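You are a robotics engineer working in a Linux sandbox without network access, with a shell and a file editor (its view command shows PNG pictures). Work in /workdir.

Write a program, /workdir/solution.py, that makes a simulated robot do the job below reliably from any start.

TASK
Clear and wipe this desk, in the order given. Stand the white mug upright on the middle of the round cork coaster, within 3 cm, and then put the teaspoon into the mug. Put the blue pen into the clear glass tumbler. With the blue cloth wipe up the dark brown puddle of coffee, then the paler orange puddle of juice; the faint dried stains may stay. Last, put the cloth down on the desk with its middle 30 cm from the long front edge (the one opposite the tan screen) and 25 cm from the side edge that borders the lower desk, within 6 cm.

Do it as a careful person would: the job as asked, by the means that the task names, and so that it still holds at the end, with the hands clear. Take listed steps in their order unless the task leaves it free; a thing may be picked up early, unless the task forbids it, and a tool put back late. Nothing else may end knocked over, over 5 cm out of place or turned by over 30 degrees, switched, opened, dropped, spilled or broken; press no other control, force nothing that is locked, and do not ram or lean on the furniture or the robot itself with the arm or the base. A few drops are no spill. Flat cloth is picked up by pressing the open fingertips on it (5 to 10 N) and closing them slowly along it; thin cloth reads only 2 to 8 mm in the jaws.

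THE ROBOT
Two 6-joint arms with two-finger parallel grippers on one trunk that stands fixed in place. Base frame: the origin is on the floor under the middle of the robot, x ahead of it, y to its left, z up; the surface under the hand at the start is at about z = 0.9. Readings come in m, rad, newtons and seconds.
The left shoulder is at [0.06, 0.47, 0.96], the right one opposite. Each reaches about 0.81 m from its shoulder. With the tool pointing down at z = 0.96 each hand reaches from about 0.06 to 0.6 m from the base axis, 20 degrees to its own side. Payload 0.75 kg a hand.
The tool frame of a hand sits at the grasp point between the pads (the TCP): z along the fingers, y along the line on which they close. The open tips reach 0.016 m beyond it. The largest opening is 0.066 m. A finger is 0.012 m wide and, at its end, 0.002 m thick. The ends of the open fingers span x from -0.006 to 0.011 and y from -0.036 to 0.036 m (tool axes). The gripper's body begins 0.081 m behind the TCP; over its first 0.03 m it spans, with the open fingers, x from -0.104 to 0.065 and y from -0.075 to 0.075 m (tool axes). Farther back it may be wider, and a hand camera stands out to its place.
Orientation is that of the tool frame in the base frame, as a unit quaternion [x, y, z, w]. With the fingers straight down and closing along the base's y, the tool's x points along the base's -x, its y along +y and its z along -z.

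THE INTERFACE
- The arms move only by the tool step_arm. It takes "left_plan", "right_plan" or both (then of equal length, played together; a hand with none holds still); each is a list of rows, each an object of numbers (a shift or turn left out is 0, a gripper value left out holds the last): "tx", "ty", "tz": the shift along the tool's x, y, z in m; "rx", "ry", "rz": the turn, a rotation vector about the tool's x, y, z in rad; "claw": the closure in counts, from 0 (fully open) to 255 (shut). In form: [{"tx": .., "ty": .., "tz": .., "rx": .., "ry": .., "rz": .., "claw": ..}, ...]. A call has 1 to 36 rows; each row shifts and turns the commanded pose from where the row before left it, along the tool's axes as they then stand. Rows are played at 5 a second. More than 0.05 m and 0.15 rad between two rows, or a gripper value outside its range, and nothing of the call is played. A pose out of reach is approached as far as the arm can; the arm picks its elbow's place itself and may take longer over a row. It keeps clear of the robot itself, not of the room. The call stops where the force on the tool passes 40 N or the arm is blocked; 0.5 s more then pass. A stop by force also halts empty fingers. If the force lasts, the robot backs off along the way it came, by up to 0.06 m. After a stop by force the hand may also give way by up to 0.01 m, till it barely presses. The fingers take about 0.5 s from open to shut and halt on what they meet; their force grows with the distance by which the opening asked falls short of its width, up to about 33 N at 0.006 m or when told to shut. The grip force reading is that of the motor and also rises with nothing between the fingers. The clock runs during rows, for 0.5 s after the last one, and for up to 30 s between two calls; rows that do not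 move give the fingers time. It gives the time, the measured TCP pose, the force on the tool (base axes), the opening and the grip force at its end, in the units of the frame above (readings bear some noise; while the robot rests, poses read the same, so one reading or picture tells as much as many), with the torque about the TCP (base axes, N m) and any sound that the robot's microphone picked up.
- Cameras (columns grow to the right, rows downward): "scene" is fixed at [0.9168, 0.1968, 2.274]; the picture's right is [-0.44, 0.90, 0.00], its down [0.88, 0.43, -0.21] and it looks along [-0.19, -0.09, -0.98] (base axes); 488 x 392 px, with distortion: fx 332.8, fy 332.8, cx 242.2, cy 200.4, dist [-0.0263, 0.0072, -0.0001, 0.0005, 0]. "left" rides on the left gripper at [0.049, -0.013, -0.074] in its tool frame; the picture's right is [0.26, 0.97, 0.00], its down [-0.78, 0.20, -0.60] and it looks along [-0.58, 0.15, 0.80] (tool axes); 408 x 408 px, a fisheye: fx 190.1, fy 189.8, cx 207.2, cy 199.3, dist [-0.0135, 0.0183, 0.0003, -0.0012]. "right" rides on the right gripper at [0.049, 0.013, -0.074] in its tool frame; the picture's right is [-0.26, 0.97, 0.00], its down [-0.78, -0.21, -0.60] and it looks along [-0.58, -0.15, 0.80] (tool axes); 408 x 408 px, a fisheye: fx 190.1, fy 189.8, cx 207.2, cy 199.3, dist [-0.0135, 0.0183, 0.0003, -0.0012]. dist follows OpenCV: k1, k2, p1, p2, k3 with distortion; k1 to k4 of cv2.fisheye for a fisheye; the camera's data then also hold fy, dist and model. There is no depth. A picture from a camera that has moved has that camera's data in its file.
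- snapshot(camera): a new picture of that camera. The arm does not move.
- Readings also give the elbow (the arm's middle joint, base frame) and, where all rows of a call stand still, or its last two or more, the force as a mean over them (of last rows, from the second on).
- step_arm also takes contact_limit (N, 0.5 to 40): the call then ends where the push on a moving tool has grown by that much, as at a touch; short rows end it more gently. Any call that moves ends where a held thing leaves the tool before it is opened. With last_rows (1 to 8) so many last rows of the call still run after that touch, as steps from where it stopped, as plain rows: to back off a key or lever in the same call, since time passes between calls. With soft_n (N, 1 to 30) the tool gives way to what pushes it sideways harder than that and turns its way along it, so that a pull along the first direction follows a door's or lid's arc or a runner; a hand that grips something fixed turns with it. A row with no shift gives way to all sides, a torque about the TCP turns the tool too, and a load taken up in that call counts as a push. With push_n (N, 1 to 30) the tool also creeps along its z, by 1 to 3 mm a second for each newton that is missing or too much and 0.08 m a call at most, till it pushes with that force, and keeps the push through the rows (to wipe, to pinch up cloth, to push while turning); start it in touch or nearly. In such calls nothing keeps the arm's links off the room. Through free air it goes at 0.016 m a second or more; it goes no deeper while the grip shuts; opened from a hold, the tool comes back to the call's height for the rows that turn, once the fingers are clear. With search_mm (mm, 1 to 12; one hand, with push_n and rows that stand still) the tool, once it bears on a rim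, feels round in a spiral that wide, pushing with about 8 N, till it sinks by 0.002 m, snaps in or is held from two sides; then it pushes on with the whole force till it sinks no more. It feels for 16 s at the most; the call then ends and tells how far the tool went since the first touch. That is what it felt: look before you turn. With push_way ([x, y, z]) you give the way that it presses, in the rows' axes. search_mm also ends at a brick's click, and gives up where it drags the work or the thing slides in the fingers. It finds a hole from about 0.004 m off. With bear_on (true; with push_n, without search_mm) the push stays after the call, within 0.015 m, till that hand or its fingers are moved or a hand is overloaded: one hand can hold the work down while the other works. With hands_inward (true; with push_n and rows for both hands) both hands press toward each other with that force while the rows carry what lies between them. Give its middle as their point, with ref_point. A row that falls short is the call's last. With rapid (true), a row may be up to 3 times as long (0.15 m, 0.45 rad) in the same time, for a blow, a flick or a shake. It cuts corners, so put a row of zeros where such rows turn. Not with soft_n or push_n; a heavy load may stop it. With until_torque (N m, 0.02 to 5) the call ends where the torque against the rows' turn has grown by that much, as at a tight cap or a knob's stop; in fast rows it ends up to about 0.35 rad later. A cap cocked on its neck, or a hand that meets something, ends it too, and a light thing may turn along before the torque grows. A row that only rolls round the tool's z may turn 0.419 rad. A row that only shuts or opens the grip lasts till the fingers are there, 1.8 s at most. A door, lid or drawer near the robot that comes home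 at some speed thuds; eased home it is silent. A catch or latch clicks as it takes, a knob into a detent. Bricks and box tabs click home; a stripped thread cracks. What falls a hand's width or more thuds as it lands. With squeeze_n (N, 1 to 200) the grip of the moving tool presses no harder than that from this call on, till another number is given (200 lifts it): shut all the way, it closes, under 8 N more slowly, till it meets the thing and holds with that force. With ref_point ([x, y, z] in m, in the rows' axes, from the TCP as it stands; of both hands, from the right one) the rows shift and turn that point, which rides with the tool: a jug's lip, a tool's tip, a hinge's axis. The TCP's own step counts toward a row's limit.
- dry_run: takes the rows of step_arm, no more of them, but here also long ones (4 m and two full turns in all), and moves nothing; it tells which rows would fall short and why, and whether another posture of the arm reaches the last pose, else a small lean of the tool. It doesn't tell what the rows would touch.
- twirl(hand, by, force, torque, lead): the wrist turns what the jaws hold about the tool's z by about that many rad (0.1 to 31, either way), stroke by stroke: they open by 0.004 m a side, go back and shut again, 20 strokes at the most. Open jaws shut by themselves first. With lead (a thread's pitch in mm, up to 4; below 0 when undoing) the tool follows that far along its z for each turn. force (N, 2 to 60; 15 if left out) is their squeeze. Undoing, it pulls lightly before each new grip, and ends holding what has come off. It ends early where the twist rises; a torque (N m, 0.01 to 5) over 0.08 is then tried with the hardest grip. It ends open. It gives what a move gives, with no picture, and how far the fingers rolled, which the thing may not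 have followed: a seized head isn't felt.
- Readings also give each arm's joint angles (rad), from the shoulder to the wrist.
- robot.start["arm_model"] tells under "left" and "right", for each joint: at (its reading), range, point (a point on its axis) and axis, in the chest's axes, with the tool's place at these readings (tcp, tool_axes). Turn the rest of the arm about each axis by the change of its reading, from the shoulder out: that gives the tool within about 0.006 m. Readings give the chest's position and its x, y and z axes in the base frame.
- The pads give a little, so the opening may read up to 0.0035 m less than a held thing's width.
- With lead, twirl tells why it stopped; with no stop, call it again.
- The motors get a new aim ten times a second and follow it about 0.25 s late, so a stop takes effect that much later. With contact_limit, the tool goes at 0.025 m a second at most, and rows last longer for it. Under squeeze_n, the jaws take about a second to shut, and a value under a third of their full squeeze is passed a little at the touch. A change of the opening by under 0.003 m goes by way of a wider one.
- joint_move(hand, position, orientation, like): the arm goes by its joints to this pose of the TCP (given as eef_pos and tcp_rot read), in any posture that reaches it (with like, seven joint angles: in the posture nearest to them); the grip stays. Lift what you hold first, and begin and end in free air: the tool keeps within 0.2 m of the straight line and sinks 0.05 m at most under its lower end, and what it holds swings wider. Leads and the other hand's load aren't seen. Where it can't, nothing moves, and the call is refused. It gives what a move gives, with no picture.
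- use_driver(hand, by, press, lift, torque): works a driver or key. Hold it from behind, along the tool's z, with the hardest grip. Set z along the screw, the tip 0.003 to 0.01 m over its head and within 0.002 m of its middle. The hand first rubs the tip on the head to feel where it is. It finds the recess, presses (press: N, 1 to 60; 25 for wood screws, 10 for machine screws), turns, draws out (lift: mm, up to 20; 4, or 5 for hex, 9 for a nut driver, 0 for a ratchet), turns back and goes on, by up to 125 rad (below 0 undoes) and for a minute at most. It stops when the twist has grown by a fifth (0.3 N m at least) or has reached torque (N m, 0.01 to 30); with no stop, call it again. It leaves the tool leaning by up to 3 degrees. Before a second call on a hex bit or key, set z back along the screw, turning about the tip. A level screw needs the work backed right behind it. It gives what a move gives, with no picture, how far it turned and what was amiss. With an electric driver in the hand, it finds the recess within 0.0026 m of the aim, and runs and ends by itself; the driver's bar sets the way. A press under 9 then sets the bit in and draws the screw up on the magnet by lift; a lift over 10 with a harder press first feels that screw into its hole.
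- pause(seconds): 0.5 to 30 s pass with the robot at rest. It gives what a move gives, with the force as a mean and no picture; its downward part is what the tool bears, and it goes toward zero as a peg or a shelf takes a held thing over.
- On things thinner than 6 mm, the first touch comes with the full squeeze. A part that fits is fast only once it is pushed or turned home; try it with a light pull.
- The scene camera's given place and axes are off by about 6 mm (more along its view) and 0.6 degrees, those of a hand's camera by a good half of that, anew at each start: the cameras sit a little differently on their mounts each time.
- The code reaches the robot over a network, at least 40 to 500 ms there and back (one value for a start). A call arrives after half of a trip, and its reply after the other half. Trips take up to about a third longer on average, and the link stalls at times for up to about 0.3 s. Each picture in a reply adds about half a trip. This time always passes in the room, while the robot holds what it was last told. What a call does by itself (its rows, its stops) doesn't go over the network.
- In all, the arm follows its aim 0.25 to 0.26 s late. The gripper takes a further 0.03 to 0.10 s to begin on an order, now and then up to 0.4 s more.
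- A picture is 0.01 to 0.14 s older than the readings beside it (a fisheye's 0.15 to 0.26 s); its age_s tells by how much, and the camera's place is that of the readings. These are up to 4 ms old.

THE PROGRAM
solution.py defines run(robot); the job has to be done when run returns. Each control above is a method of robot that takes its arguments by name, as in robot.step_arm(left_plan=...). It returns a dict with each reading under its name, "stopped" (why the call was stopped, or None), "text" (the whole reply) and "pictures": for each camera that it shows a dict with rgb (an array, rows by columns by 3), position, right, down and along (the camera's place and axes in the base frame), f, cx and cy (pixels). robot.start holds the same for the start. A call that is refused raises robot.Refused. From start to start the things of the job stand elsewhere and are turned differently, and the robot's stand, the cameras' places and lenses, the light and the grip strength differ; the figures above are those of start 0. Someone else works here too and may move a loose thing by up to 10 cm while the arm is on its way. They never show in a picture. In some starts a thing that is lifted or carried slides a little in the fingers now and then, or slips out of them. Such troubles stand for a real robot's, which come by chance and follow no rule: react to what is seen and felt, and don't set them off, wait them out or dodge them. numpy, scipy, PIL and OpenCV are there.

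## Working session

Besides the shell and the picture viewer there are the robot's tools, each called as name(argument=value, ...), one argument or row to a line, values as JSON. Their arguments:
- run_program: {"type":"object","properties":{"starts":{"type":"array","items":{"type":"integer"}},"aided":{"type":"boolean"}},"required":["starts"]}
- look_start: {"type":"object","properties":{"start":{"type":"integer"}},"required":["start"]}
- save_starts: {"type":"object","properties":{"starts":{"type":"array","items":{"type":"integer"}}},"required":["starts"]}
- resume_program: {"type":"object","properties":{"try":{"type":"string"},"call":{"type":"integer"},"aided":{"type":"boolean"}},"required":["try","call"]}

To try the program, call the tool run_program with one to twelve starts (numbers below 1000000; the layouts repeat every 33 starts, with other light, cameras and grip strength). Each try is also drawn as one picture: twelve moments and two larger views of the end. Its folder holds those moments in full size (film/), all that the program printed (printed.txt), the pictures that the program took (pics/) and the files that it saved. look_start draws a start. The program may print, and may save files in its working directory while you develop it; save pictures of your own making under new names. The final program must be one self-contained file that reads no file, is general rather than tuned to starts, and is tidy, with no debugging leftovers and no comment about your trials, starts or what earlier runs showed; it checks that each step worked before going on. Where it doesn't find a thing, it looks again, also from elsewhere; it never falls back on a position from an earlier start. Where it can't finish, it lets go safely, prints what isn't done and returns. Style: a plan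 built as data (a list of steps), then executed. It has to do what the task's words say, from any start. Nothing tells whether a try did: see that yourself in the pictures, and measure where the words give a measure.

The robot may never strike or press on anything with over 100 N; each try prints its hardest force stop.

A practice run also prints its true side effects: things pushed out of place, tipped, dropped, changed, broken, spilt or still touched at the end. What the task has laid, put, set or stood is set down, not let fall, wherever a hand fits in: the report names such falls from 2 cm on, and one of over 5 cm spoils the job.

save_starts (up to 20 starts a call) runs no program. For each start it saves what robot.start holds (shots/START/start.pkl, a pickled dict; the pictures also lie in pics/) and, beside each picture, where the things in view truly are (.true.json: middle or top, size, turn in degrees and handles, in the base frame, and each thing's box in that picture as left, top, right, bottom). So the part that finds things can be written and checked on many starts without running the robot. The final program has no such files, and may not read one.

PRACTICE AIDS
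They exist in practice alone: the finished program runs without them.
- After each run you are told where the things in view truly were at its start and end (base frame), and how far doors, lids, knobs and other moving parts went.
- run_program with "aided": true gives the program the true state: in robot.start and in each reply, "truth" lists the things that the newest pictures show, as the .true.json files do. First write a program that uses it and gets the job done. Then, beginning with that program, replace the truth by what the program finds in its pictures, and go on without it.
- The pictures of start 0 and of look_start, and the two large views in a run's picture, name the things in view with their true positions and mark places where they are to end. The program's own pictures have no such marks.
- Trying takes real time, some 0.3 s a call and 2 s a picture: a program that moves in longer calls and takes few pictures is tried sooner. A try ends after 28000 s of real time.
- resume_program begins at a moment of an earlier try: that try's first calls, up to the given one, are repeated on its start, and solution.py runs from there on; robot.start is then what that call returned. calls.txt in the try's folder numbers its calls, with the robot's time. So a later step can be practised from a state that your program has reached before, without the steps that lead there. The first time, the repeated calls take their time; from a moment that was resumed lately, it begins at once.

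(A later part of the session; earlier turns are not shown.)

```bash
cd /workdir && cat src/i_grips.py src/i_grips2.py
```

```text
# ---------------------------------------------------------------------------------------------
# Choosing grips
# ---------------------------------------------------------------------------------------------
MUG_GAP, STICK_GAP = 0.04, 0.04
RIM_DEPTH = 0.03
GRIP_FROM_END = 0.024
CUP_FLOOR = 0.008
EASY, AWKWARD = 2.2, 3.6
STICK_TILTS = tuple(np.radians([-12, 0, 12, 25, 38, 48]))
FINGER_ENDS = finger_points(0.01)
MUG_LOAD = np.vstack([at_height(MUG_RADIUS * circle(8), z) for z in (0, MUG_HEIGHT)] + [[0.078, 0, 0.04]])
STICK_LOAD = np.linspace((-STICK_LENGTH / 2, 0, 0), (STICK_LENGTH / 2, 0, 0), 6)


@dataclass
class Grip:
    """A way to take a thing: the tool's pose, the thing's pose in the tool, and the tool's
    poses on the way to where it lets go. Its weight turns it by `twist` about the fingers."""
    side: str
    grasp: Pose
    held: Pose
    gap: float
    cost: float
    delivery: tuple = ()
    twist: float = 0.0

    @property
    def rest(self):
        """The tool's pose at which the held thing stands level where it was taken."""
        return self.grasp @ Pose(np.zeros(3), about_z(-self.twist))


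def strain(room, side, poses, gap, load=None, heavy=False):
    """How awkward these tool poses are for an arm; infinite where one cannot be taken."""
    postures = []
    for pose in poses:
        q = joints_for(side, pose)
        if q is None or not within_limits(q, 0.05) or (postures and np.abs(q - postures[-1]).max() > 1.2):
            return np.inf
        postures.append(q)
    clear = min(room.clearance(side, q, gap, load, touching=True) for q in postures)
    q = np.array(postures)
    awkward = 1.5 * ramp(q[:, 2], 0.9, 0.31) ** 2 + ramp(q[:, 4], 0.6, 0.08) ** 2 + \
        0.5 * ramp(q[:, 4], 1.95, 2.17) + 0.25 * np.abs(q[:, 3]) + 0.04 * np.abs(q[:, 5]) + \
        4 * heavy * ramp(q[:, 2], 0.95, 0.5) ** 2
    return np.inf if clear < 0.008 else awkward.max() + 2 * ramp(clear, 0.03, 0.008) ** 2


def backed_off(pose, back=0.03, up=0.04):
    return pose.moved(up * UP - back * pose.R[:, 2])


def mug_lift(pose):
    """How far to lift a mug with the tool in this pose: so little that it lands on its foot if it
    slips, and more for leaning fingers, from which it hangs askew."""
    return 0.017 + 0.008 * ramp(np.arccos(-pose.R[2, 2]), 0.5, 1.0)


def raised(side, pose, up):
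    """The pose so much higher, and drawn in as far as it takes to spare a long arm more stretch."""
    wrist = pose.p - HAND * pose.R[:, 2] - SHOULDER[side]
    most = np.sqrt(max(norm(wrist), 0.565) ** 2 - (wrist[2] + up) ** 2)
    return pose.moved(at_height(unit(wrist[:2]) * min(most - norm(wrist[:2]), 0), up))


def cheapest(grips, deliver):
    """The grip that costs least together with its delivery, or None."""
    best = None
    for grip in sorted((grip for grip in grips if np.isfinite(grip.cost)), key=lambda grip: grip.cost):
        if best and grip.cost >= best.cost:
            break
        cost, delivery = deliver(grip)
        if grip.cost + cost < (best.cost if best else np.inf):
            best = replace(grip, cost=grip.cost + cost, delivery=delivery)
    return best


def upright(thing):
    return Pose(at_height(thing.xy, thing.base), about_z(thing.angle))


def mug_grips(room, side, mug):
    """Pinches of the rim, with one finger inside, away from the handle. The more the fingers
    lean, the more the mug's weight twists it about them."""
    for spot, way, tilt, roll in product(np.radians(np.arange(60, 301, 15)), (1, -1),
                                         np.radians([0, 15, 25, 33, 41, 49, 56]), (0, np.pi)):
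        R = tool_axes(spot + way * np.pi / 2, tilt, roll)
        pinch = at_height((MUG_RADIUS - MUG_WALL / 2) * heading(spot), MUG_HEIGHT - RIM_DEPTH / 2)
        on_mug = Pose(pinch - R @ (0.004, 0, TIP - RIM_DEPTH / 2 / np.cos(tilt / 1.5)), R)
        grasp = upright(mug) @ on_mug
        twist = -way * 0.26 * tilt ** 2
        cost = 0.3 * tilt + tilt ** 3 + 0.1 * roll + 0.6 * ramp(abs(wrap(spot)), 1.9, 1.0)
        cost += strain(room, side, (backed_off(grasp), grasp), MUG_GAP, heavy=True)
        yield Grip(side, grasp, Pose(np.zeros(3), about_z(twist)) @ on_mug.inverse(), MUG_GAP, cost, twist=twist)


def stand_on(room, grip, coaster):
    """The cost and the tool's poses for standing the gripped mug on the coaster, with its handle
    out of the cloth's way."""
    options, now = [], bearing((grip.rest @ grip.held).R[:, 0])
    inward = unit(SHOULDER[grip.side][:2] - coaster.xy)
    for turn, short in product(np.radians(np.arange(-75, 76, 15)), (0, 0.006, 0.012)):
        handle = heading(now + turn)
        mug = Thing(coaster.xy - 0.005 * handle + short * inward, now + turn, base=DESK_Z + COASTER_HEIGHT)
        down = upright(mug) @ grip.held.inverse()
        poses = (raised(grip.side, down, mug_lift(down) - COASTER_HEIGHT + 0.001), down)
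        cost = 0.2 * abs(turn) + 4000 * short ** 2 + ramp(norm(mug.xy + 0.07 * handle - room.desk.cloth_place), 0.12, 0.04)
        options.append((cost + strain(room, grip.side, (backed_off(down), *poses), MUG_GAP,
                                      grip.held.apply(MUG_LOAD), heavy=True), poses))
    return min(options, key=lambda option: option[0])


def fingertips_at(spot, R):
    """The tool's pose with these axes and the ends of the fingers on the desk at that spot."""
    pose = Pose(at_height(spot, DESK_Z + 0.005) - R @ (0.004, 0, TIP - 0.005), R)
    return pose.moved((DESK_Z - pose.apply(FINGER_ENDS)[:, 2].min()) * UP)


def stick_grip(room, side, stick, reverse, from_end, tilt, roll, skew=0.0):
    """A grip of a lying stick, so far from its trailing end. Jaws set askew turn it as they shut."""
    ahead, behind = stick.angle + np.pi * reverse, STICK_LENGTH / 2 - from_end
    R = tool_axes(ahead + skew, tilt, roll)
    spot = at_height(stick.xy - behind * heading(ahead), DESK_Z + 0.005)
    grasp = fingertips_at(spot, R)
    taken = Pose(spot + at_height(behind * heading(ahead + skew), 0), about_z(ahead + skew))
    gap = STICK_GAP + (FULL_GAP - STICK_GAP) * ramp(abs(skew), 0.1, 0.7)
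    cost = 0.3 * abs(tilt) + 3 * skew ** 2 + ramp(from_end, 0.02, 0.008)
    return Grip(side, grasp, grasp.inverse() @ taken, gap,
                cost + strain(room, side, (backed_off(grasp), grasp), gap))


def insert_into(room, grip, cup):
    """The cost and the tool's poses for standing the gripped stick in a cup: over it and in it."""
    options, toward = [], bearing(cup.xy - SHOULDER[grip.side][:2])
    for swing, lean, flip in product(np.radians(np.arange(-80, 81, 16)), np.radians([0, -10, 10, -19, 19]),
                                     (0, np.pi)):
        R = about_z(toward + swing) @ about_y(np.pi / 2 - lean) @ about_x(flip)
        way, middle = R[:, 0] / -R[2, 0], at_height(cup.xy, cup.base + 0.06)
        poses = tuple(Pose(middle + way * (middle[2] - z) - R[:, 0] * STICK_LENGTH / 2, R) @ grip.held.inverse()
                      for z in (cup.base + MUG_HEIGHT + 0.02, cup.base + CUP_FLOOR))
        options.append((8 * lean ** 2 + strain(room, grip.side, (*poses, backed_off(poses[1], 0.05, 0.02)),
                                               0.03), poses))
    return min(options, key=lambda option: option[0])


def plan_mug(room, mug, coaster):
    return cheapest([grip for side in SHOULDER for grip in mug_grips(room, side, mug)],
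                    lambda grip: stand_on(room, grip, coaster))


def plan_stick(room, stick, cup, either_way, spots):
    """The best grip for putting a stick into a cup, and what it does: "insert" it at once, "relay"
    it to one of the free spots from which that is easy, or "nudge" it."""
    @cache
    def insertion(side, tilt, roll):
        return insert_into(room, stick_grip(room, side, stick, 0, GRIP_FROM_END, tilt, roll), cup)

    def complete(lying, side, reverse, tilt, roll, skew=0.0):
        grip = stick_grip(room, side, lying, reverse, GRIP_FROM_END, tilt, roll, skew)
        cost, delivery = insertion(side, tilt, roll) if np.isfinite(grip.cost) else (0, ())
        return replace(grip, cost=grip.cost + cost, delivery=delivery)

    def cost_of(grip):
        return grip.cost

    ways = (0, 1) if either_way else (0,)
    direct = min((complete(stick, *choice) for choice in product(
        SHOULDER, ways, STICK_TILTS, (0, np.pi), np.radians([0, -15, 15, -30, 30]))), key=cost_of)
    if direct.cost < EASY:
        return direct, "insert"
    holds = sorted(product(SHOULDER, STICK_TILTS, (0, np.pi)), key=lambda hold: insertion(*hold)[0])
    holds = [hold for side in SHOULDER for hold in [h for h in holds if h[0] == side][:3]
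             if np.isfinite(insertion(*hold)[0])]
    layings = sorted(((min((complete(lying, side, 0, tilt, roll).cost for side, tilt, roll in holds),
                           default=np.inf) + 2 * norm(lying.xy - stick.xy), i) for i, lying in enumerate(spots)))

    def lay_down(grip):
        best = (np.inf, ())
        for onward, i in layings:
            if onward >= min(best[0], direct.cost - 0.5):
                break
            for turn in ways:
                down = Pose(at_height(spots[i].xy, DESK_Z + 0.005),
                            about_z(spots[i].angle + np.pi * turn)) @ grip.held.inverse()
                poses = (backed_off(down, 0.01, 0.03), down)
                best = min(best, (onward + 0.5 * strain(room, grip.side, poses, 0.03, grip.held.apply(STICK_LOAD)),
                                  poses), key=lambda option: option[0])
        return best

    def picks(lying, ends=(0.018, 0.04, 0.07), rolls=(0, np.pi), skews=(0, -12, 12, -24, 24)):
        return sorted((stick_grip(room, side, lying, reverse, from_end, *choice) for side, reverse, from_end, *choice
                       in product(SHOULDER, (0, 1), ends, STICK_TILTS[1:], rolls, np.radians(skews))
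                       if either_way or not reverse or from_end > 0.06), key=cost_of)

    def prospect(lying):
        nearest = min(norm(end - shoulder[:2]) for end in lying.ends() for shoulder in SHOULDER.values())
        cramped = ramp(room.gaps(at_height(lying.ends(), DESK_Z + 0.05)).min(), 0.12, 0.0)
        return min(picks(lying, (GRIP_FROM_END,), (0,), (0, -15, 15))[0].cost, 4) + 10 * nearest + cramped

    relay = cheapest(picks(stick)[:12], lay_down)
    if min(direct.cost, relay.cost if relay else np.inf) > AWKWARD and (nudge := plan_nudge(room, stick, prospect)):
        return nudge, "nudge"
    if relay and relay.cost < direct.cost + 1:
        return relay, "relay"
    return (direct if np.isfinite(direct.cost) else None), "insert"


def pushed(stick, at, shift):
    """Where a stick comes to lie when a point so far from its middle is pushed along."""
    spot, angle = stick.xy + at * heading(stick.angle), stick.angle
    for _ in range(8):
        angle += at * (shift / 8) @ leftward(heading(angle)) / (at ** 2 + STICK_LENGTH ** 2 / 12)
    return Thing(spot + shift - at * heading(angle), angle)


def plan_nudge(room, stick, prospect):
    """A stroke of the shut fingertips that brings a stick to lie where its prospect is better."""
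    rng, strokes = np.random.default_rng(0), []
    edges = np.vstack(np.linspace(*np.split(FINGER_TIP, 2), 25))
    for _ in range(12000):
        side, sign = rng.choice(list(SHOULDER)), rng.choice((-1, 1))
        at, slant, length, swing, tilt, roll = rng.uniform((-0.05, -0.7, 0.04, -0.5, 0.2, -1.2),
                                                           (0.05, 0.7, 0.09, 0.5, 0.95, 1.2))
        spot, push = stick.xy + at * heading(stick.angle), sign * leftward(heading(stick.angle))
        start = fingertips_at(spot, tool_axes(bearing(spot - SHOULDER[side][:2]) + swing, tilt, roll))
        near = start.apply(edges)
        start = start.moved(at_height(-push * (((near[near[:, 2] < DESK_Z + 0.01, :2] - spot) @ push).max() + 0.011), 0))
        shift = length * heading(bearing(push) + slant)
        finish, lying = start.moved(at_height(shift + 0.006 * push, 0)), pushed(stick, at, shift)
        cost = strain(room, side, (start, backed_off(start), finish, backed_off(finish, 0.0)), 0.0)
        if np.isfinite(cost) and room.desk.inset(np.array(lying.ends())).min() > 0.015 and \
                room.gaps(at_height(np.linspace(*lying.ends(), 8), DESK_Z + 0.005)).min() > 0.012:
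            strokes.append(Grip(side, start, start.inverse(), 0.0, 0.5 * cost + slant ** 2 + prospect(lying), (finish,)));strokes[-1].lying=lying;strokes[-1].info=np.round([at,slant,length,swing,roll,cost,min(room.clearance(side,joints_for(side,p),0,touching=True) for p in (start,finish))],3)
        if len(strokes) == 70:
            break
    return min(strokes, key=lambda stroke: stroke.cost, default=None)


def free_spots(desk, things, name):
    """Places where a stick may be laid down, well on the desk and away from the other things."""
    keep_off = [(thing.outline, 0.03) for thing in things.values() if len(thing.outline)]
    keep_off += [(things[cup].xy[None], 0.1) for cup in ("mug", "tumbler") if cup in things]
    keep_off += [(np.linspace(*things[other].ends(), 8), 0.05) for other in ("pen", "spoon")
                 if other in things and other != name]
    spots = [Thing(desk.place(side, front), angle) for side, front, angle in product(
        np.arange(0.15, 0.9, 0.04), np.arange(0.04, 0.36, 0.04), np.radians(np.arange(0, 360, 20)))]
    return [spot for spot in spots if desk.inset(np.array(spot.ends())).min() > 0.025 and
            all(to_segment(points, *spot.ends()).min() > apart for points, apart in keep_off)]


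# ---------------------------------------------------------------------------------------------
# Planning the work with the cloth
# ---------------------------------------------------------------------------------------------
CLOTH_THICKNESS = 0.012
CLOTH_LIFT = 0.07
CLOTH_RELEASE_GAP = 0.055
CLOTH_LOAD = np.array([[x, y, z] for x in (-0.09, 0, 0.09) for y in (-0.04, 0.04) for z in (-0.03, 0.02)])
SCRUB = np.array([[-0.065, 0], [0.025, 0], [0.025, 0.014], [-0.04, 0.014], [-0.04, -0.014], [0.025, -0.014],
                  [0.025, 0], [-0.05, 0]])


def lying(xy, angle):
    return Pose(at_height(xy, DESK_Z + CLOTH_THICKNESS), about_z(angle))


def crowding(things, xy, angle):
    """How near a cloth lying there comes to the other things and to the puddles still there."""
    spine = xy - 0.07 * heading(angle), xy + 0.07 * heading(angle)
    radii = {"mug": MUG_RADIUS, "tumbler": GLASS_RADIUS, "coaster": COASTER_RADIUS, "coffee": 0.04, "juice": 0.04}
    gaps = [to_segment(things[name].xy, *spine) - radius for name, radius in radii.items() if name in things]
    if "mug" in things:
        gaps.append(to_segment(things["mug"].xy + 0.06 * heading(things["mug"].angle), *spine) - 0.015)
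    return 5 * float((ramp(np.array(gaps + [1.0]), 0.075, 0.0) ** 2).sum())


def leaning_away(things, cloth, lean):
    """The cloth's pose, tipped so that the hand on it leans away from the mug."""
    toward = unit(things["mug"].xy - cloth.p[:2]) if "mug" in things else np.zeros(2)
    return cloth.moved(0.0, at_height(-lean * leftward(toward), 0))


def cloth_grips(room, side, cloth):
    """Pinches across the cloth's middle."""
    for flip, skew, tilt in product((0, np.pi), np.radians([0, -15, 15]), np.radians([0, -12, 12, -24, 24])):
        R = tool_axes(0, tilt)
        on_cloth = Pose(-TIP * R[:, 2], R)
        grasp = lying(cloth.xy, cloth.angle + flip + skew) @ on_cloth
        cost = 4 * abs(tilt) + 3 * abs(skew)
        yield Grip(side, grasp, on_cloth.inverse(), FULL_GAP,
                   cost + strain(room, side, (grasp.moved(CLOTH_LIFT * UP), grasp), FULL_GAP))


def easiest(room, grip, options, gap):
    """Of options (cost, the tool's poses), the one that costs least with its strain and roll."""
    best, roll = (np.inf, ()), joints_for(grip.side, grip.grasp)[5]
    for cost, poses in sorted(options, key=lambda option: option[0]):
        if cost >= best[0]:
            break
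        cost += strain(room, grip.side, poses[:3], gap)
        if np.isfinite(cost):
            cost += 0.2 * abs(joints_for(grip.side, poses[0])[5] - roll)
            best = min(best, (cost, poses), key=lambda option: option[0])
    return best


def scrub_over(room, grip, things, name):
    """The cost and the tool's poses for sweeping the cloth broadside over a puddle, from beside it."""
    others, options = {key: thing for key, thing in things.items() if key != name}, []
    for way, flip, lean in product(np.radians(np.arange(0, 360, 20)), (1, -1), np.radians([0, 15])):
        spots = things[name].xy + SCRUB @ np.array([heading(way), leftward(heading(way))])
        angle = way + flip * np.pi / 2
        down = leaning_away(things, lying(spots[0], angle), lean) @ grip.held.inverse()
        if room.desk.inset(spots).min() > 0.02:
            options.append((max(crowding(others, xy, angle) for xy in spots) + 2 * lean,
                            (down.moved(CLOTH_LIFT * UP), *(down.moved(at_height(xy - spots[0], 0)) for xy in spots))))
    return easiest(room, grip, options, 0.02)


def lay_at(room, grip, things, goal):
    """The cost and the tool's poses for laying the cloth down at the goal, clear of the rest."""
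    options = []
    for shift, angle in product(np.vstack([[0, 0], 0.014 * circle(8), 0.028 * circle(8)]),
                                np.radians(np.arange(0, 360, 20))):
        cost = crowding(things, goal + shift, angle) + 600 * norm(shift) ** 2
        for lean in np.radians([0, 15, 28]):
            down = leaning_away(things, lying(goal + shift, angle), lean) @ grip.held.inverse()
            options.append((cost + 1.5 * lean, (down.moved(-CLOTH_LIFT * down.R[:, 2]), down)))
    return easiest(room, grip, options, CLOTH_RELEASE_GAP)


def plan_cloth(room, things, goal):
    def deliver(grip):
        costs = [scrub_over(room, grip, things, name)[0] for name in ("coffee", "juice") if name in things]
        cost, poses = lay_at(room, grip, things, goal)
        return 0.2 * (cost + sum(costs)), poses

    return cheapest([grip for side in SHOULDER for grip in cloth_grips(room, side, things["cloth"])], deliver)
```

```bash
cd /workdir && cat src/e_find.py
```

```text
# ---------------------------------------------------------------------------------------------
# Finding the things
# ---------------------------------------------------------------------------------------------
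@dataclass
class Thing:
    """`angle` points to a mug's handle, a spoon's bowl or a pen's tip, or along a cloth."""
    xy: np.ndarray
    angle: float = 0.0
    score: float = 0.0
    outline: np.ndarray = field(default_factory=lambda: np.zeros((0, 2)))
    area: float = 0.0
    base: float = DESK_Z
    filled: bool = False

    def ends(self):
        half = heading(self.angle) * STICK_LENGTH / 2
        return self.xy - half, self.xy + half


def ramp(value, zero, one):
    return np.clip((value - zero) / (one - zero), 0, 1)


def climb(score, start, steps, rounds=4):
    """Pattern search for the nearest maximum of a score."""
    here, steps = np.array(start, float), np.diag(steps).astype(float)
    best = score(here)
    for _ in range(rounds):
        for _ in range(12):
            tries = np.vstack([here + steps, here - steps])
            values = [score(t) for t in tries]
            if max(values) <= best:
                break
            here, best = tries[int(np.argmax(values))], max(values)
        steps /= 2
    return here, best


def spread(image, kernel):
    """Weighted mean of an image under a kernel, at every cell."""
    return cv2.filter2D(image.astype(np.float32), -1, (kernel / kernel.sum()).astype(np.float32),
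                        borderType=cv2.BORDER_CONSTANT)


def ring(grid, inner, outer):
    reach = int(outer / grid.cell) + 1
    radius = np.hypot(*np.mgrid[-reach:reach + 1, -reach:reach + 1]) * grid.cell
    return ramp(radius, inner - grid.cell, inner) * ramp(radius, outer + grid.cell, outer)


def cup_points(thing, radius=MUG_RADIUS, handle=False):
    rim = thing.xy + radius * circle(16)
    if handle:
        rim = thing.xy + np.array([[r, s] for r in (0.035, 0.078) for s in (-0.008, 0.008)]) @ \
            np.array([heading(thing.angle), leftward(heading(thing.angle))])
    return np.vstack([at_height(rim, thing.base + 0.015 * handle), at_height(rim, thing.base + MUG_HEIGHT)])


def cup_room(cup):
    """Points around a cup and whatever may lean in it."""
    return np.vstack([cup_points(cup), at_height(cup.xy + 0.055 * circle(12), cup.base + STICK_LENGTH)])


def on_coaster(view, mug):
    """Where a mug that the view shows stands, given that the coaster raises it."""
    rim, base = view.project(at_height(mug.xy, mug.base + MUG_HEIGHT)), DESK_Z + COASTER_HEIGHT
    return replace(mug, xy=view.on_plane(rim, base + MUG_HEIGHT), base=base)


class Survey:
    """Looks for things in one picture, over the desk or only near where a thing was. What has been
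    found is blotted out, so that it is not taken for something else."""

    def __init__(self, view, desk, near=None):
        self.view, self.desk, self.base = view, desk, near.base if near else DESK_Z
        if near is None:
            corners = desk.place(np.array([-0.06, -0.06, 1.05, 1.05]),
                                 np.array([-0.06, 0.6, -0.06, 0.6]))
            self.grid = Grid(corners.min(0), corners.max(0), 0.0025)
        else:
            self.grid = Grid.around(near.xy, 0.19, 0.002)
        self.inset = desk.inset(self.grid.xy)
        self.tone, self.seen = view.top(self.grid)
        self.taken, self.wet = np.zeros((2, *view.seen.shape), np.uint8)
        self.cover, self.vacant = None, self.inset > 0
        self.on_desk = morph(desk.inset(view.on_plane()) > 0.002, cv2.MORPH_ERODE, 2)

    def cells(self, metres):
        return metres / self.grid.cell

    def blot(self, points, margin=0.006):
        self.taken |= morph(self.view.outline_of(points), cv2.MORPH_DILATE,
                            min(margin / self.view.grain(points.mean(0)), 12))

    def blot_thing(self, name, thing):
        if name in ("mug", "tumbler"):
            self.blot(cup_points(thing), 0.002)
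            self.vacant &= self.grid.distance(thing.xy) > 0.07
            if thing.filled:
                self.blot(cup_room(thing))
            if name == "mug":
                self.blot(cup_points(thing, handle=True), 0.005)
                self.cover = thing if thing.base > DESK_Z else on_coaster(self.view, thing)
        elif name in ("pen", "spoon"):
            self.blot(at_height(thing.ends(), DESK_Z + 0.005), 0.011)
            if name == "spoon":
                bowl = thing.xy + 0.048 * heading(thing.angle)
                self.blot(at_height(bowl + 0.018 * circle(8), DESK_Z + 0.005))
        else:
            self.blot(at_height(thing.outline, DESK_Z + 0.003), 0.012 if name == "cloth" else 0.006)
            if name == "cloth":
                self.vacant &= ~morph(self.grid.fill(thing.outline), cv2.MORPH_DILATE, self.cells(0.02))
            if name in PUDDLES:
                self.wet |= self.view.outline_of(at_height(thing.xy + 1.3 * (thing.outline - thing.xy), DESK_Z))

    def free(self, z=DESK_Z):
        """Cells of that level which show and are not blotted out."""
        taken, seen = self.view.top(self.grid, z, self.taken)
        return seen & (taken < 0.5)

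    def usable(self):
        """Pixels that show a part of the desk that is not blotted out."""
        return (self.on_desk & self.view.seen & (self.taken == 0)).astype(np.float32)

    def patches(self, mask):
        """The connected patches of a mask, with their bays filled, as things; the largest first."""
        found = []
        for contour in cv2.findContours(mask.astype(np.uint8), cv2.RETR_EXTERNAL,
                                        cv2.CHAIN_APPROX_NONE)[0]:
            filled = cv2.fillConvexPoly(np.zeros(mask.shape, np.uint8), cv2.convexHull(contour), 1)
            contour = cv2.findContours(filled, cv2.RETR_EXTERNAL, cv2.CHAIN_APPROX_NONE)[0][0]
            m = cv2.moments(contour)
            if m["m00"] > 0:
                centre = self.grid.low + np.array([m["m10"], m["m01"]]) / m["m00"] * self.grid.cell
                angle = 0.5 * np.arctan2(2 * m["mu11"], m["mu20"] - m["mu02"])
                found.append(Thing(centre, angle, 1.0, self.grid.low + contour[:, 0] * self.grid.cell,
                                   m["m00"] * self.grid.cell ** 2))
        return sorted(found, key=lambda thing: -thing.area)

    def detail(self):
        """The picture's fine marks: its tone less the tone of the surroundings."""
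        spot = at_height(self.grid.xy.mean((0, 1)), DESK_Z)
        size = 2 * int(np.clip(0.022 / self.view.grain(spot), 3, 30)) + 1
        coded = np.clip(self.view.tone * (100, 200, 200) + 128, 0, 255).astype(np.uint8)
        wide = np.clip((cv2.medianBlur(coded, size) - 128.0) / (100, 200, 200),
                       (-0.35, -0.04, -0.04), (0.2, 0.04, 0.04))
        return (self.view.tone - wide).astype(np.float32)

    def cloth(self):
        blue = self.seen & (self.tone[..., 1] < -0.5) & (self.inset > -0.05)
        blue = morph(blue, cv2.MORPH_CLOSE, self.cells(0.004))
        blue &= morph(blue | ~self.seen, cv2.MORPH_OPEN, self.cells(0.011))
        found = self.patches(blue)
        return found[0] if found and found[0].area > 0.0015 else None

    def coaster(self):
        return self.bare_coaster() or (self.cover and self.covered_coaster(self.cover))

    def covered_coaster(self, mug):
        """The disc that best explains the cork which shows around a mug's foot."""
        grid, level = Grid.around(mug.xy, 0.115, 0.0015), DESK_Z + COASTER_HEIGHT - 0.001
        china = self.view.outline_of(cup_points(mug)) | self.view.outline_of(cup_points(mug, handle=True))
        beside = self.view.seen & self.on_desk & (china == 0) & (self.wet == 0)
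        cork = ramp(self.view.tone[..., 1], 0.04, 0.2) * ramp(self.view.tone[..., 0], -1.2, -0.9)
        votes, _ = self.view.top(grid, level, (cork - 0.3) * beside)
        area = spread(votes, ring(grid, 0, COASTER_RADIUS - 0.001)) * np.pi * COASTER_RADIUS ** 2
        xy, best = grid.peak(area * (grid.distance(mug.xy) < 0.06))
        return Thing(xy, 0.0, best * 1e3, xy + COASTER_RADIUS * circle(32)) if best > 4e-5 else None

    def bare_coaster(self):
        cork = ramp(self.view.tone[..., 1], 0.15, 0.35) * ramp(self.view.tone[..., 0], -0.65, -0.45)
        level = DESK_Z + COASTER_HEIGHT
        cork, usable = (cork * self.usable()).astype(np.float32), self.usable()
        flat, free = (self.view.top(self.grid, level, image)[0] for image in (cork, usable))
        kernel = ring(self.grid, 0.02, 0.048)
        xy, fill = self.grid.peak(spread(flat, kernel) / (spread(free, kernel) + 0.2) * (self.inset > 0.02))
        if fill < 0.4:
            return None
        spokes = circle(48)[:, None] * np.array([-0.004, -0.002, 0.002, 0.004])[:, None]

        def border(xy):
            points = at_height(xy + COASTER_RADIUS * circle(48)[:, None] + spokes, level - 0.002)
            drop = np.maximum(self.view.at(points, cork)[0] @ (0.5, 0.5, -0.5, -0.5), 0)
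            shown = self.view.at(points, usable)[0][:, 1:].min(1)
            return (drop * shown).sum() / (shown.sum() + 10)

        starts = xy + np.vstack([[0, 0], 0.008 * circle(8), 0.016 * circle(12)])
        xy, score = climb(border, max(starts, key=border), (0.004, 0.004))
        return Thing(xy, 0.0, score, xy + COASTER_RADIUS * circle(32)) if score > 0.2 else None

    def puddles(self):
        """The coffee and the juice; either may be None."""
        wet = self.free() & (self.tone[..., 1] > 0.42) & (self.inset > 0.004)
        found = dict.fromkeys(PUDDLES)
        for patch in self.patches(morph(wet, cv2.MORPH_CLOSE, self.cells(0.006))):
            inside = wet & (self.grid.distance(patch.xy) < 0.02)
            if patch.area > 4e-4 and inside.any():
                name = "coffee" if np.median(self.tone[inside, 0]) < -0.7 else "juice"
                found[name] = found[name] or patch
        return found

    def mug(self):
        view, free = self.view, (self.view.seen & (self.taken == 0)).astype(np.float32)
        light, warmth = view.tone[..., 0], view.tone[..., 1]
        white = (ramp(warmth, -0.015, -0.07) * ramp(warmth, -0.5, -0.35) * ramp(light, -0.6, -0.35)).astype(np.float32)
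        shade = ramp(light, 0.1, -0.4) * ramp(warmth, -0.5, -0.35)

        def share(image, inner, outer, unseen):
            """The mean over what shows of a ring at the rim's level; what is hidden tends to `unseen`."""
            shown, total = (spread(view.top(self.grid, self.base + MUG_HEIGHT, layer)[0], ring(self.grid, inner, outer))
                            for layer in (free, image * free))
            return (total + 0.15 * unseen) / (shown + 0.15)

        rough = (share(white, 0.034, 0.038, 0) - 0.6 * share(white, 0.045, 0.051, 0)) * \
            share(shade, 0, 0.03, 0.5) * self.vacant
        fits = []
        for _ in range(6):
            xy, fill = self.grid.peak(rough)
            near = self.grid.distance(xy) < 0.04
            if fill > 0.04:
                starts = self.grid.xy[::2, ::2][(near & (rough > 0.6 * fill))[::2, ::2]]
                xy, score = climb(self.rim_match, max([xy, *starts], key=self.rim_match), (0.002, 0.002), 3)
                fits.append(Thing(xy, 0.0, score * np.sqrt(fill), base=self.base))
            rough = rough * ~near
        mug = max(fits, key=lambda fit: fit.score, default=None)
        return replace(mug, angle=self.handle(mug.xy)) if mug and mug.score > 0.09 else None

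    def rim_match(self, xy):
        """How well the picture shows a mug's pale, thin rim around this spot."""
        level = self.base + MUG_HEIGHT
        step = max(0.0045, 1.6 * self.view.grain(at_height(xy, level)))
        radii = MUG_RADIUS - MUG_WALL / 2 + np.array([-step, 0, step])
        tone, seen = self.view.at(at_height(xy + circle(48)[:, None] * radii[:, None], level))
        inner = np.clip(tone[:, 1, 0] - tone[:, 0, 0], -0.1, 0.2)
        outer = np.clip(tone[:, 1, 0] - tone[:, 2, 0] + tone[:, 2, 1] - tone[:, 1, 1], -0.1, 0.2)
        pale = ramp(tone[:, 1, 0], -0.6, -0.3) * ramp(np.abs(tone[:, 1, 1] + 0.15), 0.25, 0.15)
        shown = seen.all(1)
        return (shown * pale * (inner + outer + 2 * np.minimum(inner, outer))).sum() / (0.6 * shown.sum() + 9.6)

    def handle(self, xy):
        """The direction in which a mug's handle stands out: a pale strip with duller ground on
        both sides, or else hidden behind the body."""
        view, loop = self.view, np.array([[0.05, 0.079], [0.057, 0.079], [0.064, 0.075], [0.07, 0.066], [0.073, 0.055]])
        flat = xy + circle(72)[:, None] * loop[:, :1]
        points = at_height(flat, self.base) + loop[:, 1:] * UP
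        across = np.cross(at_height(circle(72), 0), unit(points.mean((0, 1)) - view.pose.p))
        across *= (0.009 + view.grain(points[0, 0])) / np.linalg.norm(across, axis=1, keepdims=True)
        tone, seen = view.at(points + np.array([0, 1, -1])[:, None, None, None] * across[:, None])
        pale = np.clip(tone[..., 0], -0.25, 0.3) - 3 * np.clip(tone[..., 1], -0.12, 0.02)
        strip = np.clip(pale[0] - 0.75 * pale[1:].max(0) - 0.25 * pale[1:].min(0), -0.1, 0.35)
        behind = (view.at(points, self.view.outline_of(cup_points(Thing(xy, base=self.base))))[0] > 0.5) & \
            (circle(72) @ unit(view.pose.p[:2] - xy) < -0.3)[:, None]
        total = np.where(behind | ~seen.all(0), 0.05, strip * ramp(tone[0, ..., 1], -0.35, -0.25)).mean(1)
        return float(wrap(np.argmax(total + 0.5 * (np.roll(total, 1) + np.roll(total, -1))) * np.pi / 36))

    def tumbler(self):
        view, level = self.view, DESK_Z + GLASS_HEIGHT
        marks = ramp(-self.detail()[..., 0], 0.02, 0.12).astype(np.float32)
        usable = self.usable()

        def ring_score(z, radius):
            dark, use = (view.top(self.grid, z, image)[0] for image in (marks * usable, usable))
            means = [spread(dark, k) / (spread(use, k) + 0.2) for k in
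                     (ring(self.grid, r - 0.0008, r + 0.0008) for r in radius + np.array([-0.008, 0, 0.008]))]
            return means[1] - 0.5 * (means[0] + means[2])

        rough = ring_score(level, GLASS_RADIUS - 0.001) + 0.5 * ring_score(DESK_Z + 0.012, 0.027)
        xy, score = self.grid.peak(rough * self.vacant)
        if score < 0.25:
            return None
        soft = blur(marks * usable, 0.7)
        rim = (GLASS_RADIUS - 0.001) * circle(64)
        xy, _ = climb(lambda xy: view.at(at_height(xy + rim, level), soft)[0].mean(), xy, (0.001, 0.001), 2)
        return Thing(xy, 0.0, score)

    def stick(self, parts, least):
        """The best match of a long thing, given as (image, weight, points along and across it)."""
        level, usable = DESK_Z + 0.005, self.usable()
        parts = [((image * usable).astype(np.float32), weight, points) for image, weight, points in parts]
        maps = [blur(self.view.top(self.grid, level, image)[0], self.cells(0.0015)) for image, _, _ in parts]

        def turned(points, angle):
            return points @ np.array([heading(angle), leftward(heading(angle))])

        def match(state):
            return sum(weight * self.view.at(at_height(state[:2] + turned(points, state[2]), level),
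                                             image)[0].mean() for image, weight, points in parts)

        marked = (blur(maps[0], self.cells(0.008)) * (self.inset > 0))[::2, ::2]
        centres = self.grid.xy[::2, ::2].reshape(-1, 2)[np.argsort(marked, axis=None)[-700:]]
        peaks = []
        for angle in np.radians(np.arange(0, 360, 5)):
            total = sum(weight * sample(flat, self.grid.index(centres[:, None] + turned(points, angle))).mean(1)
                        for flat, (_, weight, points) in zip(maps, parts))
            peaks.append((total.max(), *centres[total.argmax()], angle))
        fits = [climb(match, peak[1:], (0.003, 0.003, 0.04), 3) for peak in sorted(peaks)[-4:]]
        state, score = max(fits, key=lambda fit: fit[1])
        return Thing(state[:2], float(wrap(state[2])), score) if score > least else None

    def pen(self):
        light, warmth = self.view.tone[..., 0], self.view.tone[..., 1]
        blue, dark = ramp(warmth, -0.15, -0.6), ramp(light, -0.2, -0.8)
        return self.stick([(blue, 0.6, strip(-0.066, 0.018, 0.002)), (dark, 0.5, strip(-0.066, 0.06, 0.002)),
                           (blue, -0.15, strip(0.03, 0.06, 0.002)),
                           (np.maximum(blue, dark), -0.8, np.vstack([
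                               strip(-0.06, 0.06, 0.015), strip(-0.086, -0.078, 0.002),
                               strip(0.074, 0.082, 0.002)]))], 0.25)

    def spoon(self):
        light, warmth, _ = np.moveaxis(self.detail(), -1, 0)
        steel = ramp(np.hypot(light / 0.3, np.minimum(warmth, 0) / 0.12), 0.15, 1.0) * \
            ramp(np.abs(warmth), 0.45, 0.25)
        bowl = np.vstack([circle(12) * (0.017, 0.01), circle(6) * (0.008, 0.005)]) + (0.048, 0)
        around = np.vstack([strip(-0.07, 0.014, 0.014), strip(-0.086, -0.078, 0.002),
                            (circle(16) * (0.031, 0.023) + (0.048, 0))[np.r_[0:7, 10:16]]])
        return self.stick([(steel, 0.6, strip(-0.067, 0.026, 0.0015)), (steel, 0.4, bowl),
                           (steel, -1.0, around)], 0.3)


def strip(start, end, half_width):
    return np.array([[s, w] for s in np.arange(start, end + 1e-6, 0.004) for w in (-half_width, half_width)])


def change_at(before, after, cup):
    """By how much (in square metres of a plain mark) a cup's inside and the space above it differ
    between two pictures of the fixed camera."""
    region = after.outline_of(cup_room(cup)) & before.seen & after.seen
    change = blur(after.tone[..., 0] - before.tone[..., 0], 0.6)
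    return float((ramp(np.abs(change - blur(change, 3)), 0.06, 0.2) * region).sum()) * after.grain(at_height(cup.xy, 1)) ** 2


SOUGHT = ("cloth", "mug", "coaster", "puddles", "pen", "tumbler", "spoon")


def find_things(view, desk, names=SOUGHT, known=None, near=None):
    """The things of these names that a picture shows, beside those that are known."""
    survey, things = Survey(view, desk, near), {}
    for name, thing in (known or {}).items():
        survey.blot_thing(name, thing)
    for name in names:
        found = getattr(survey, name)()
        for key, thing in (found if name == "puddles" else {name: found}).items():
            if thing is not None:
                things[key] = thing
                survey.blot_thing(key, thing)
    mug, coaster = things.get("mug"), things.get("coaster") or (known or {}).get("coaster")
    if mug and coaster and norm(mug.xy - coaster.xy) < COASTER_RADIUS:
        things["mug"] = on_coaster(view, mug)
    return things
```

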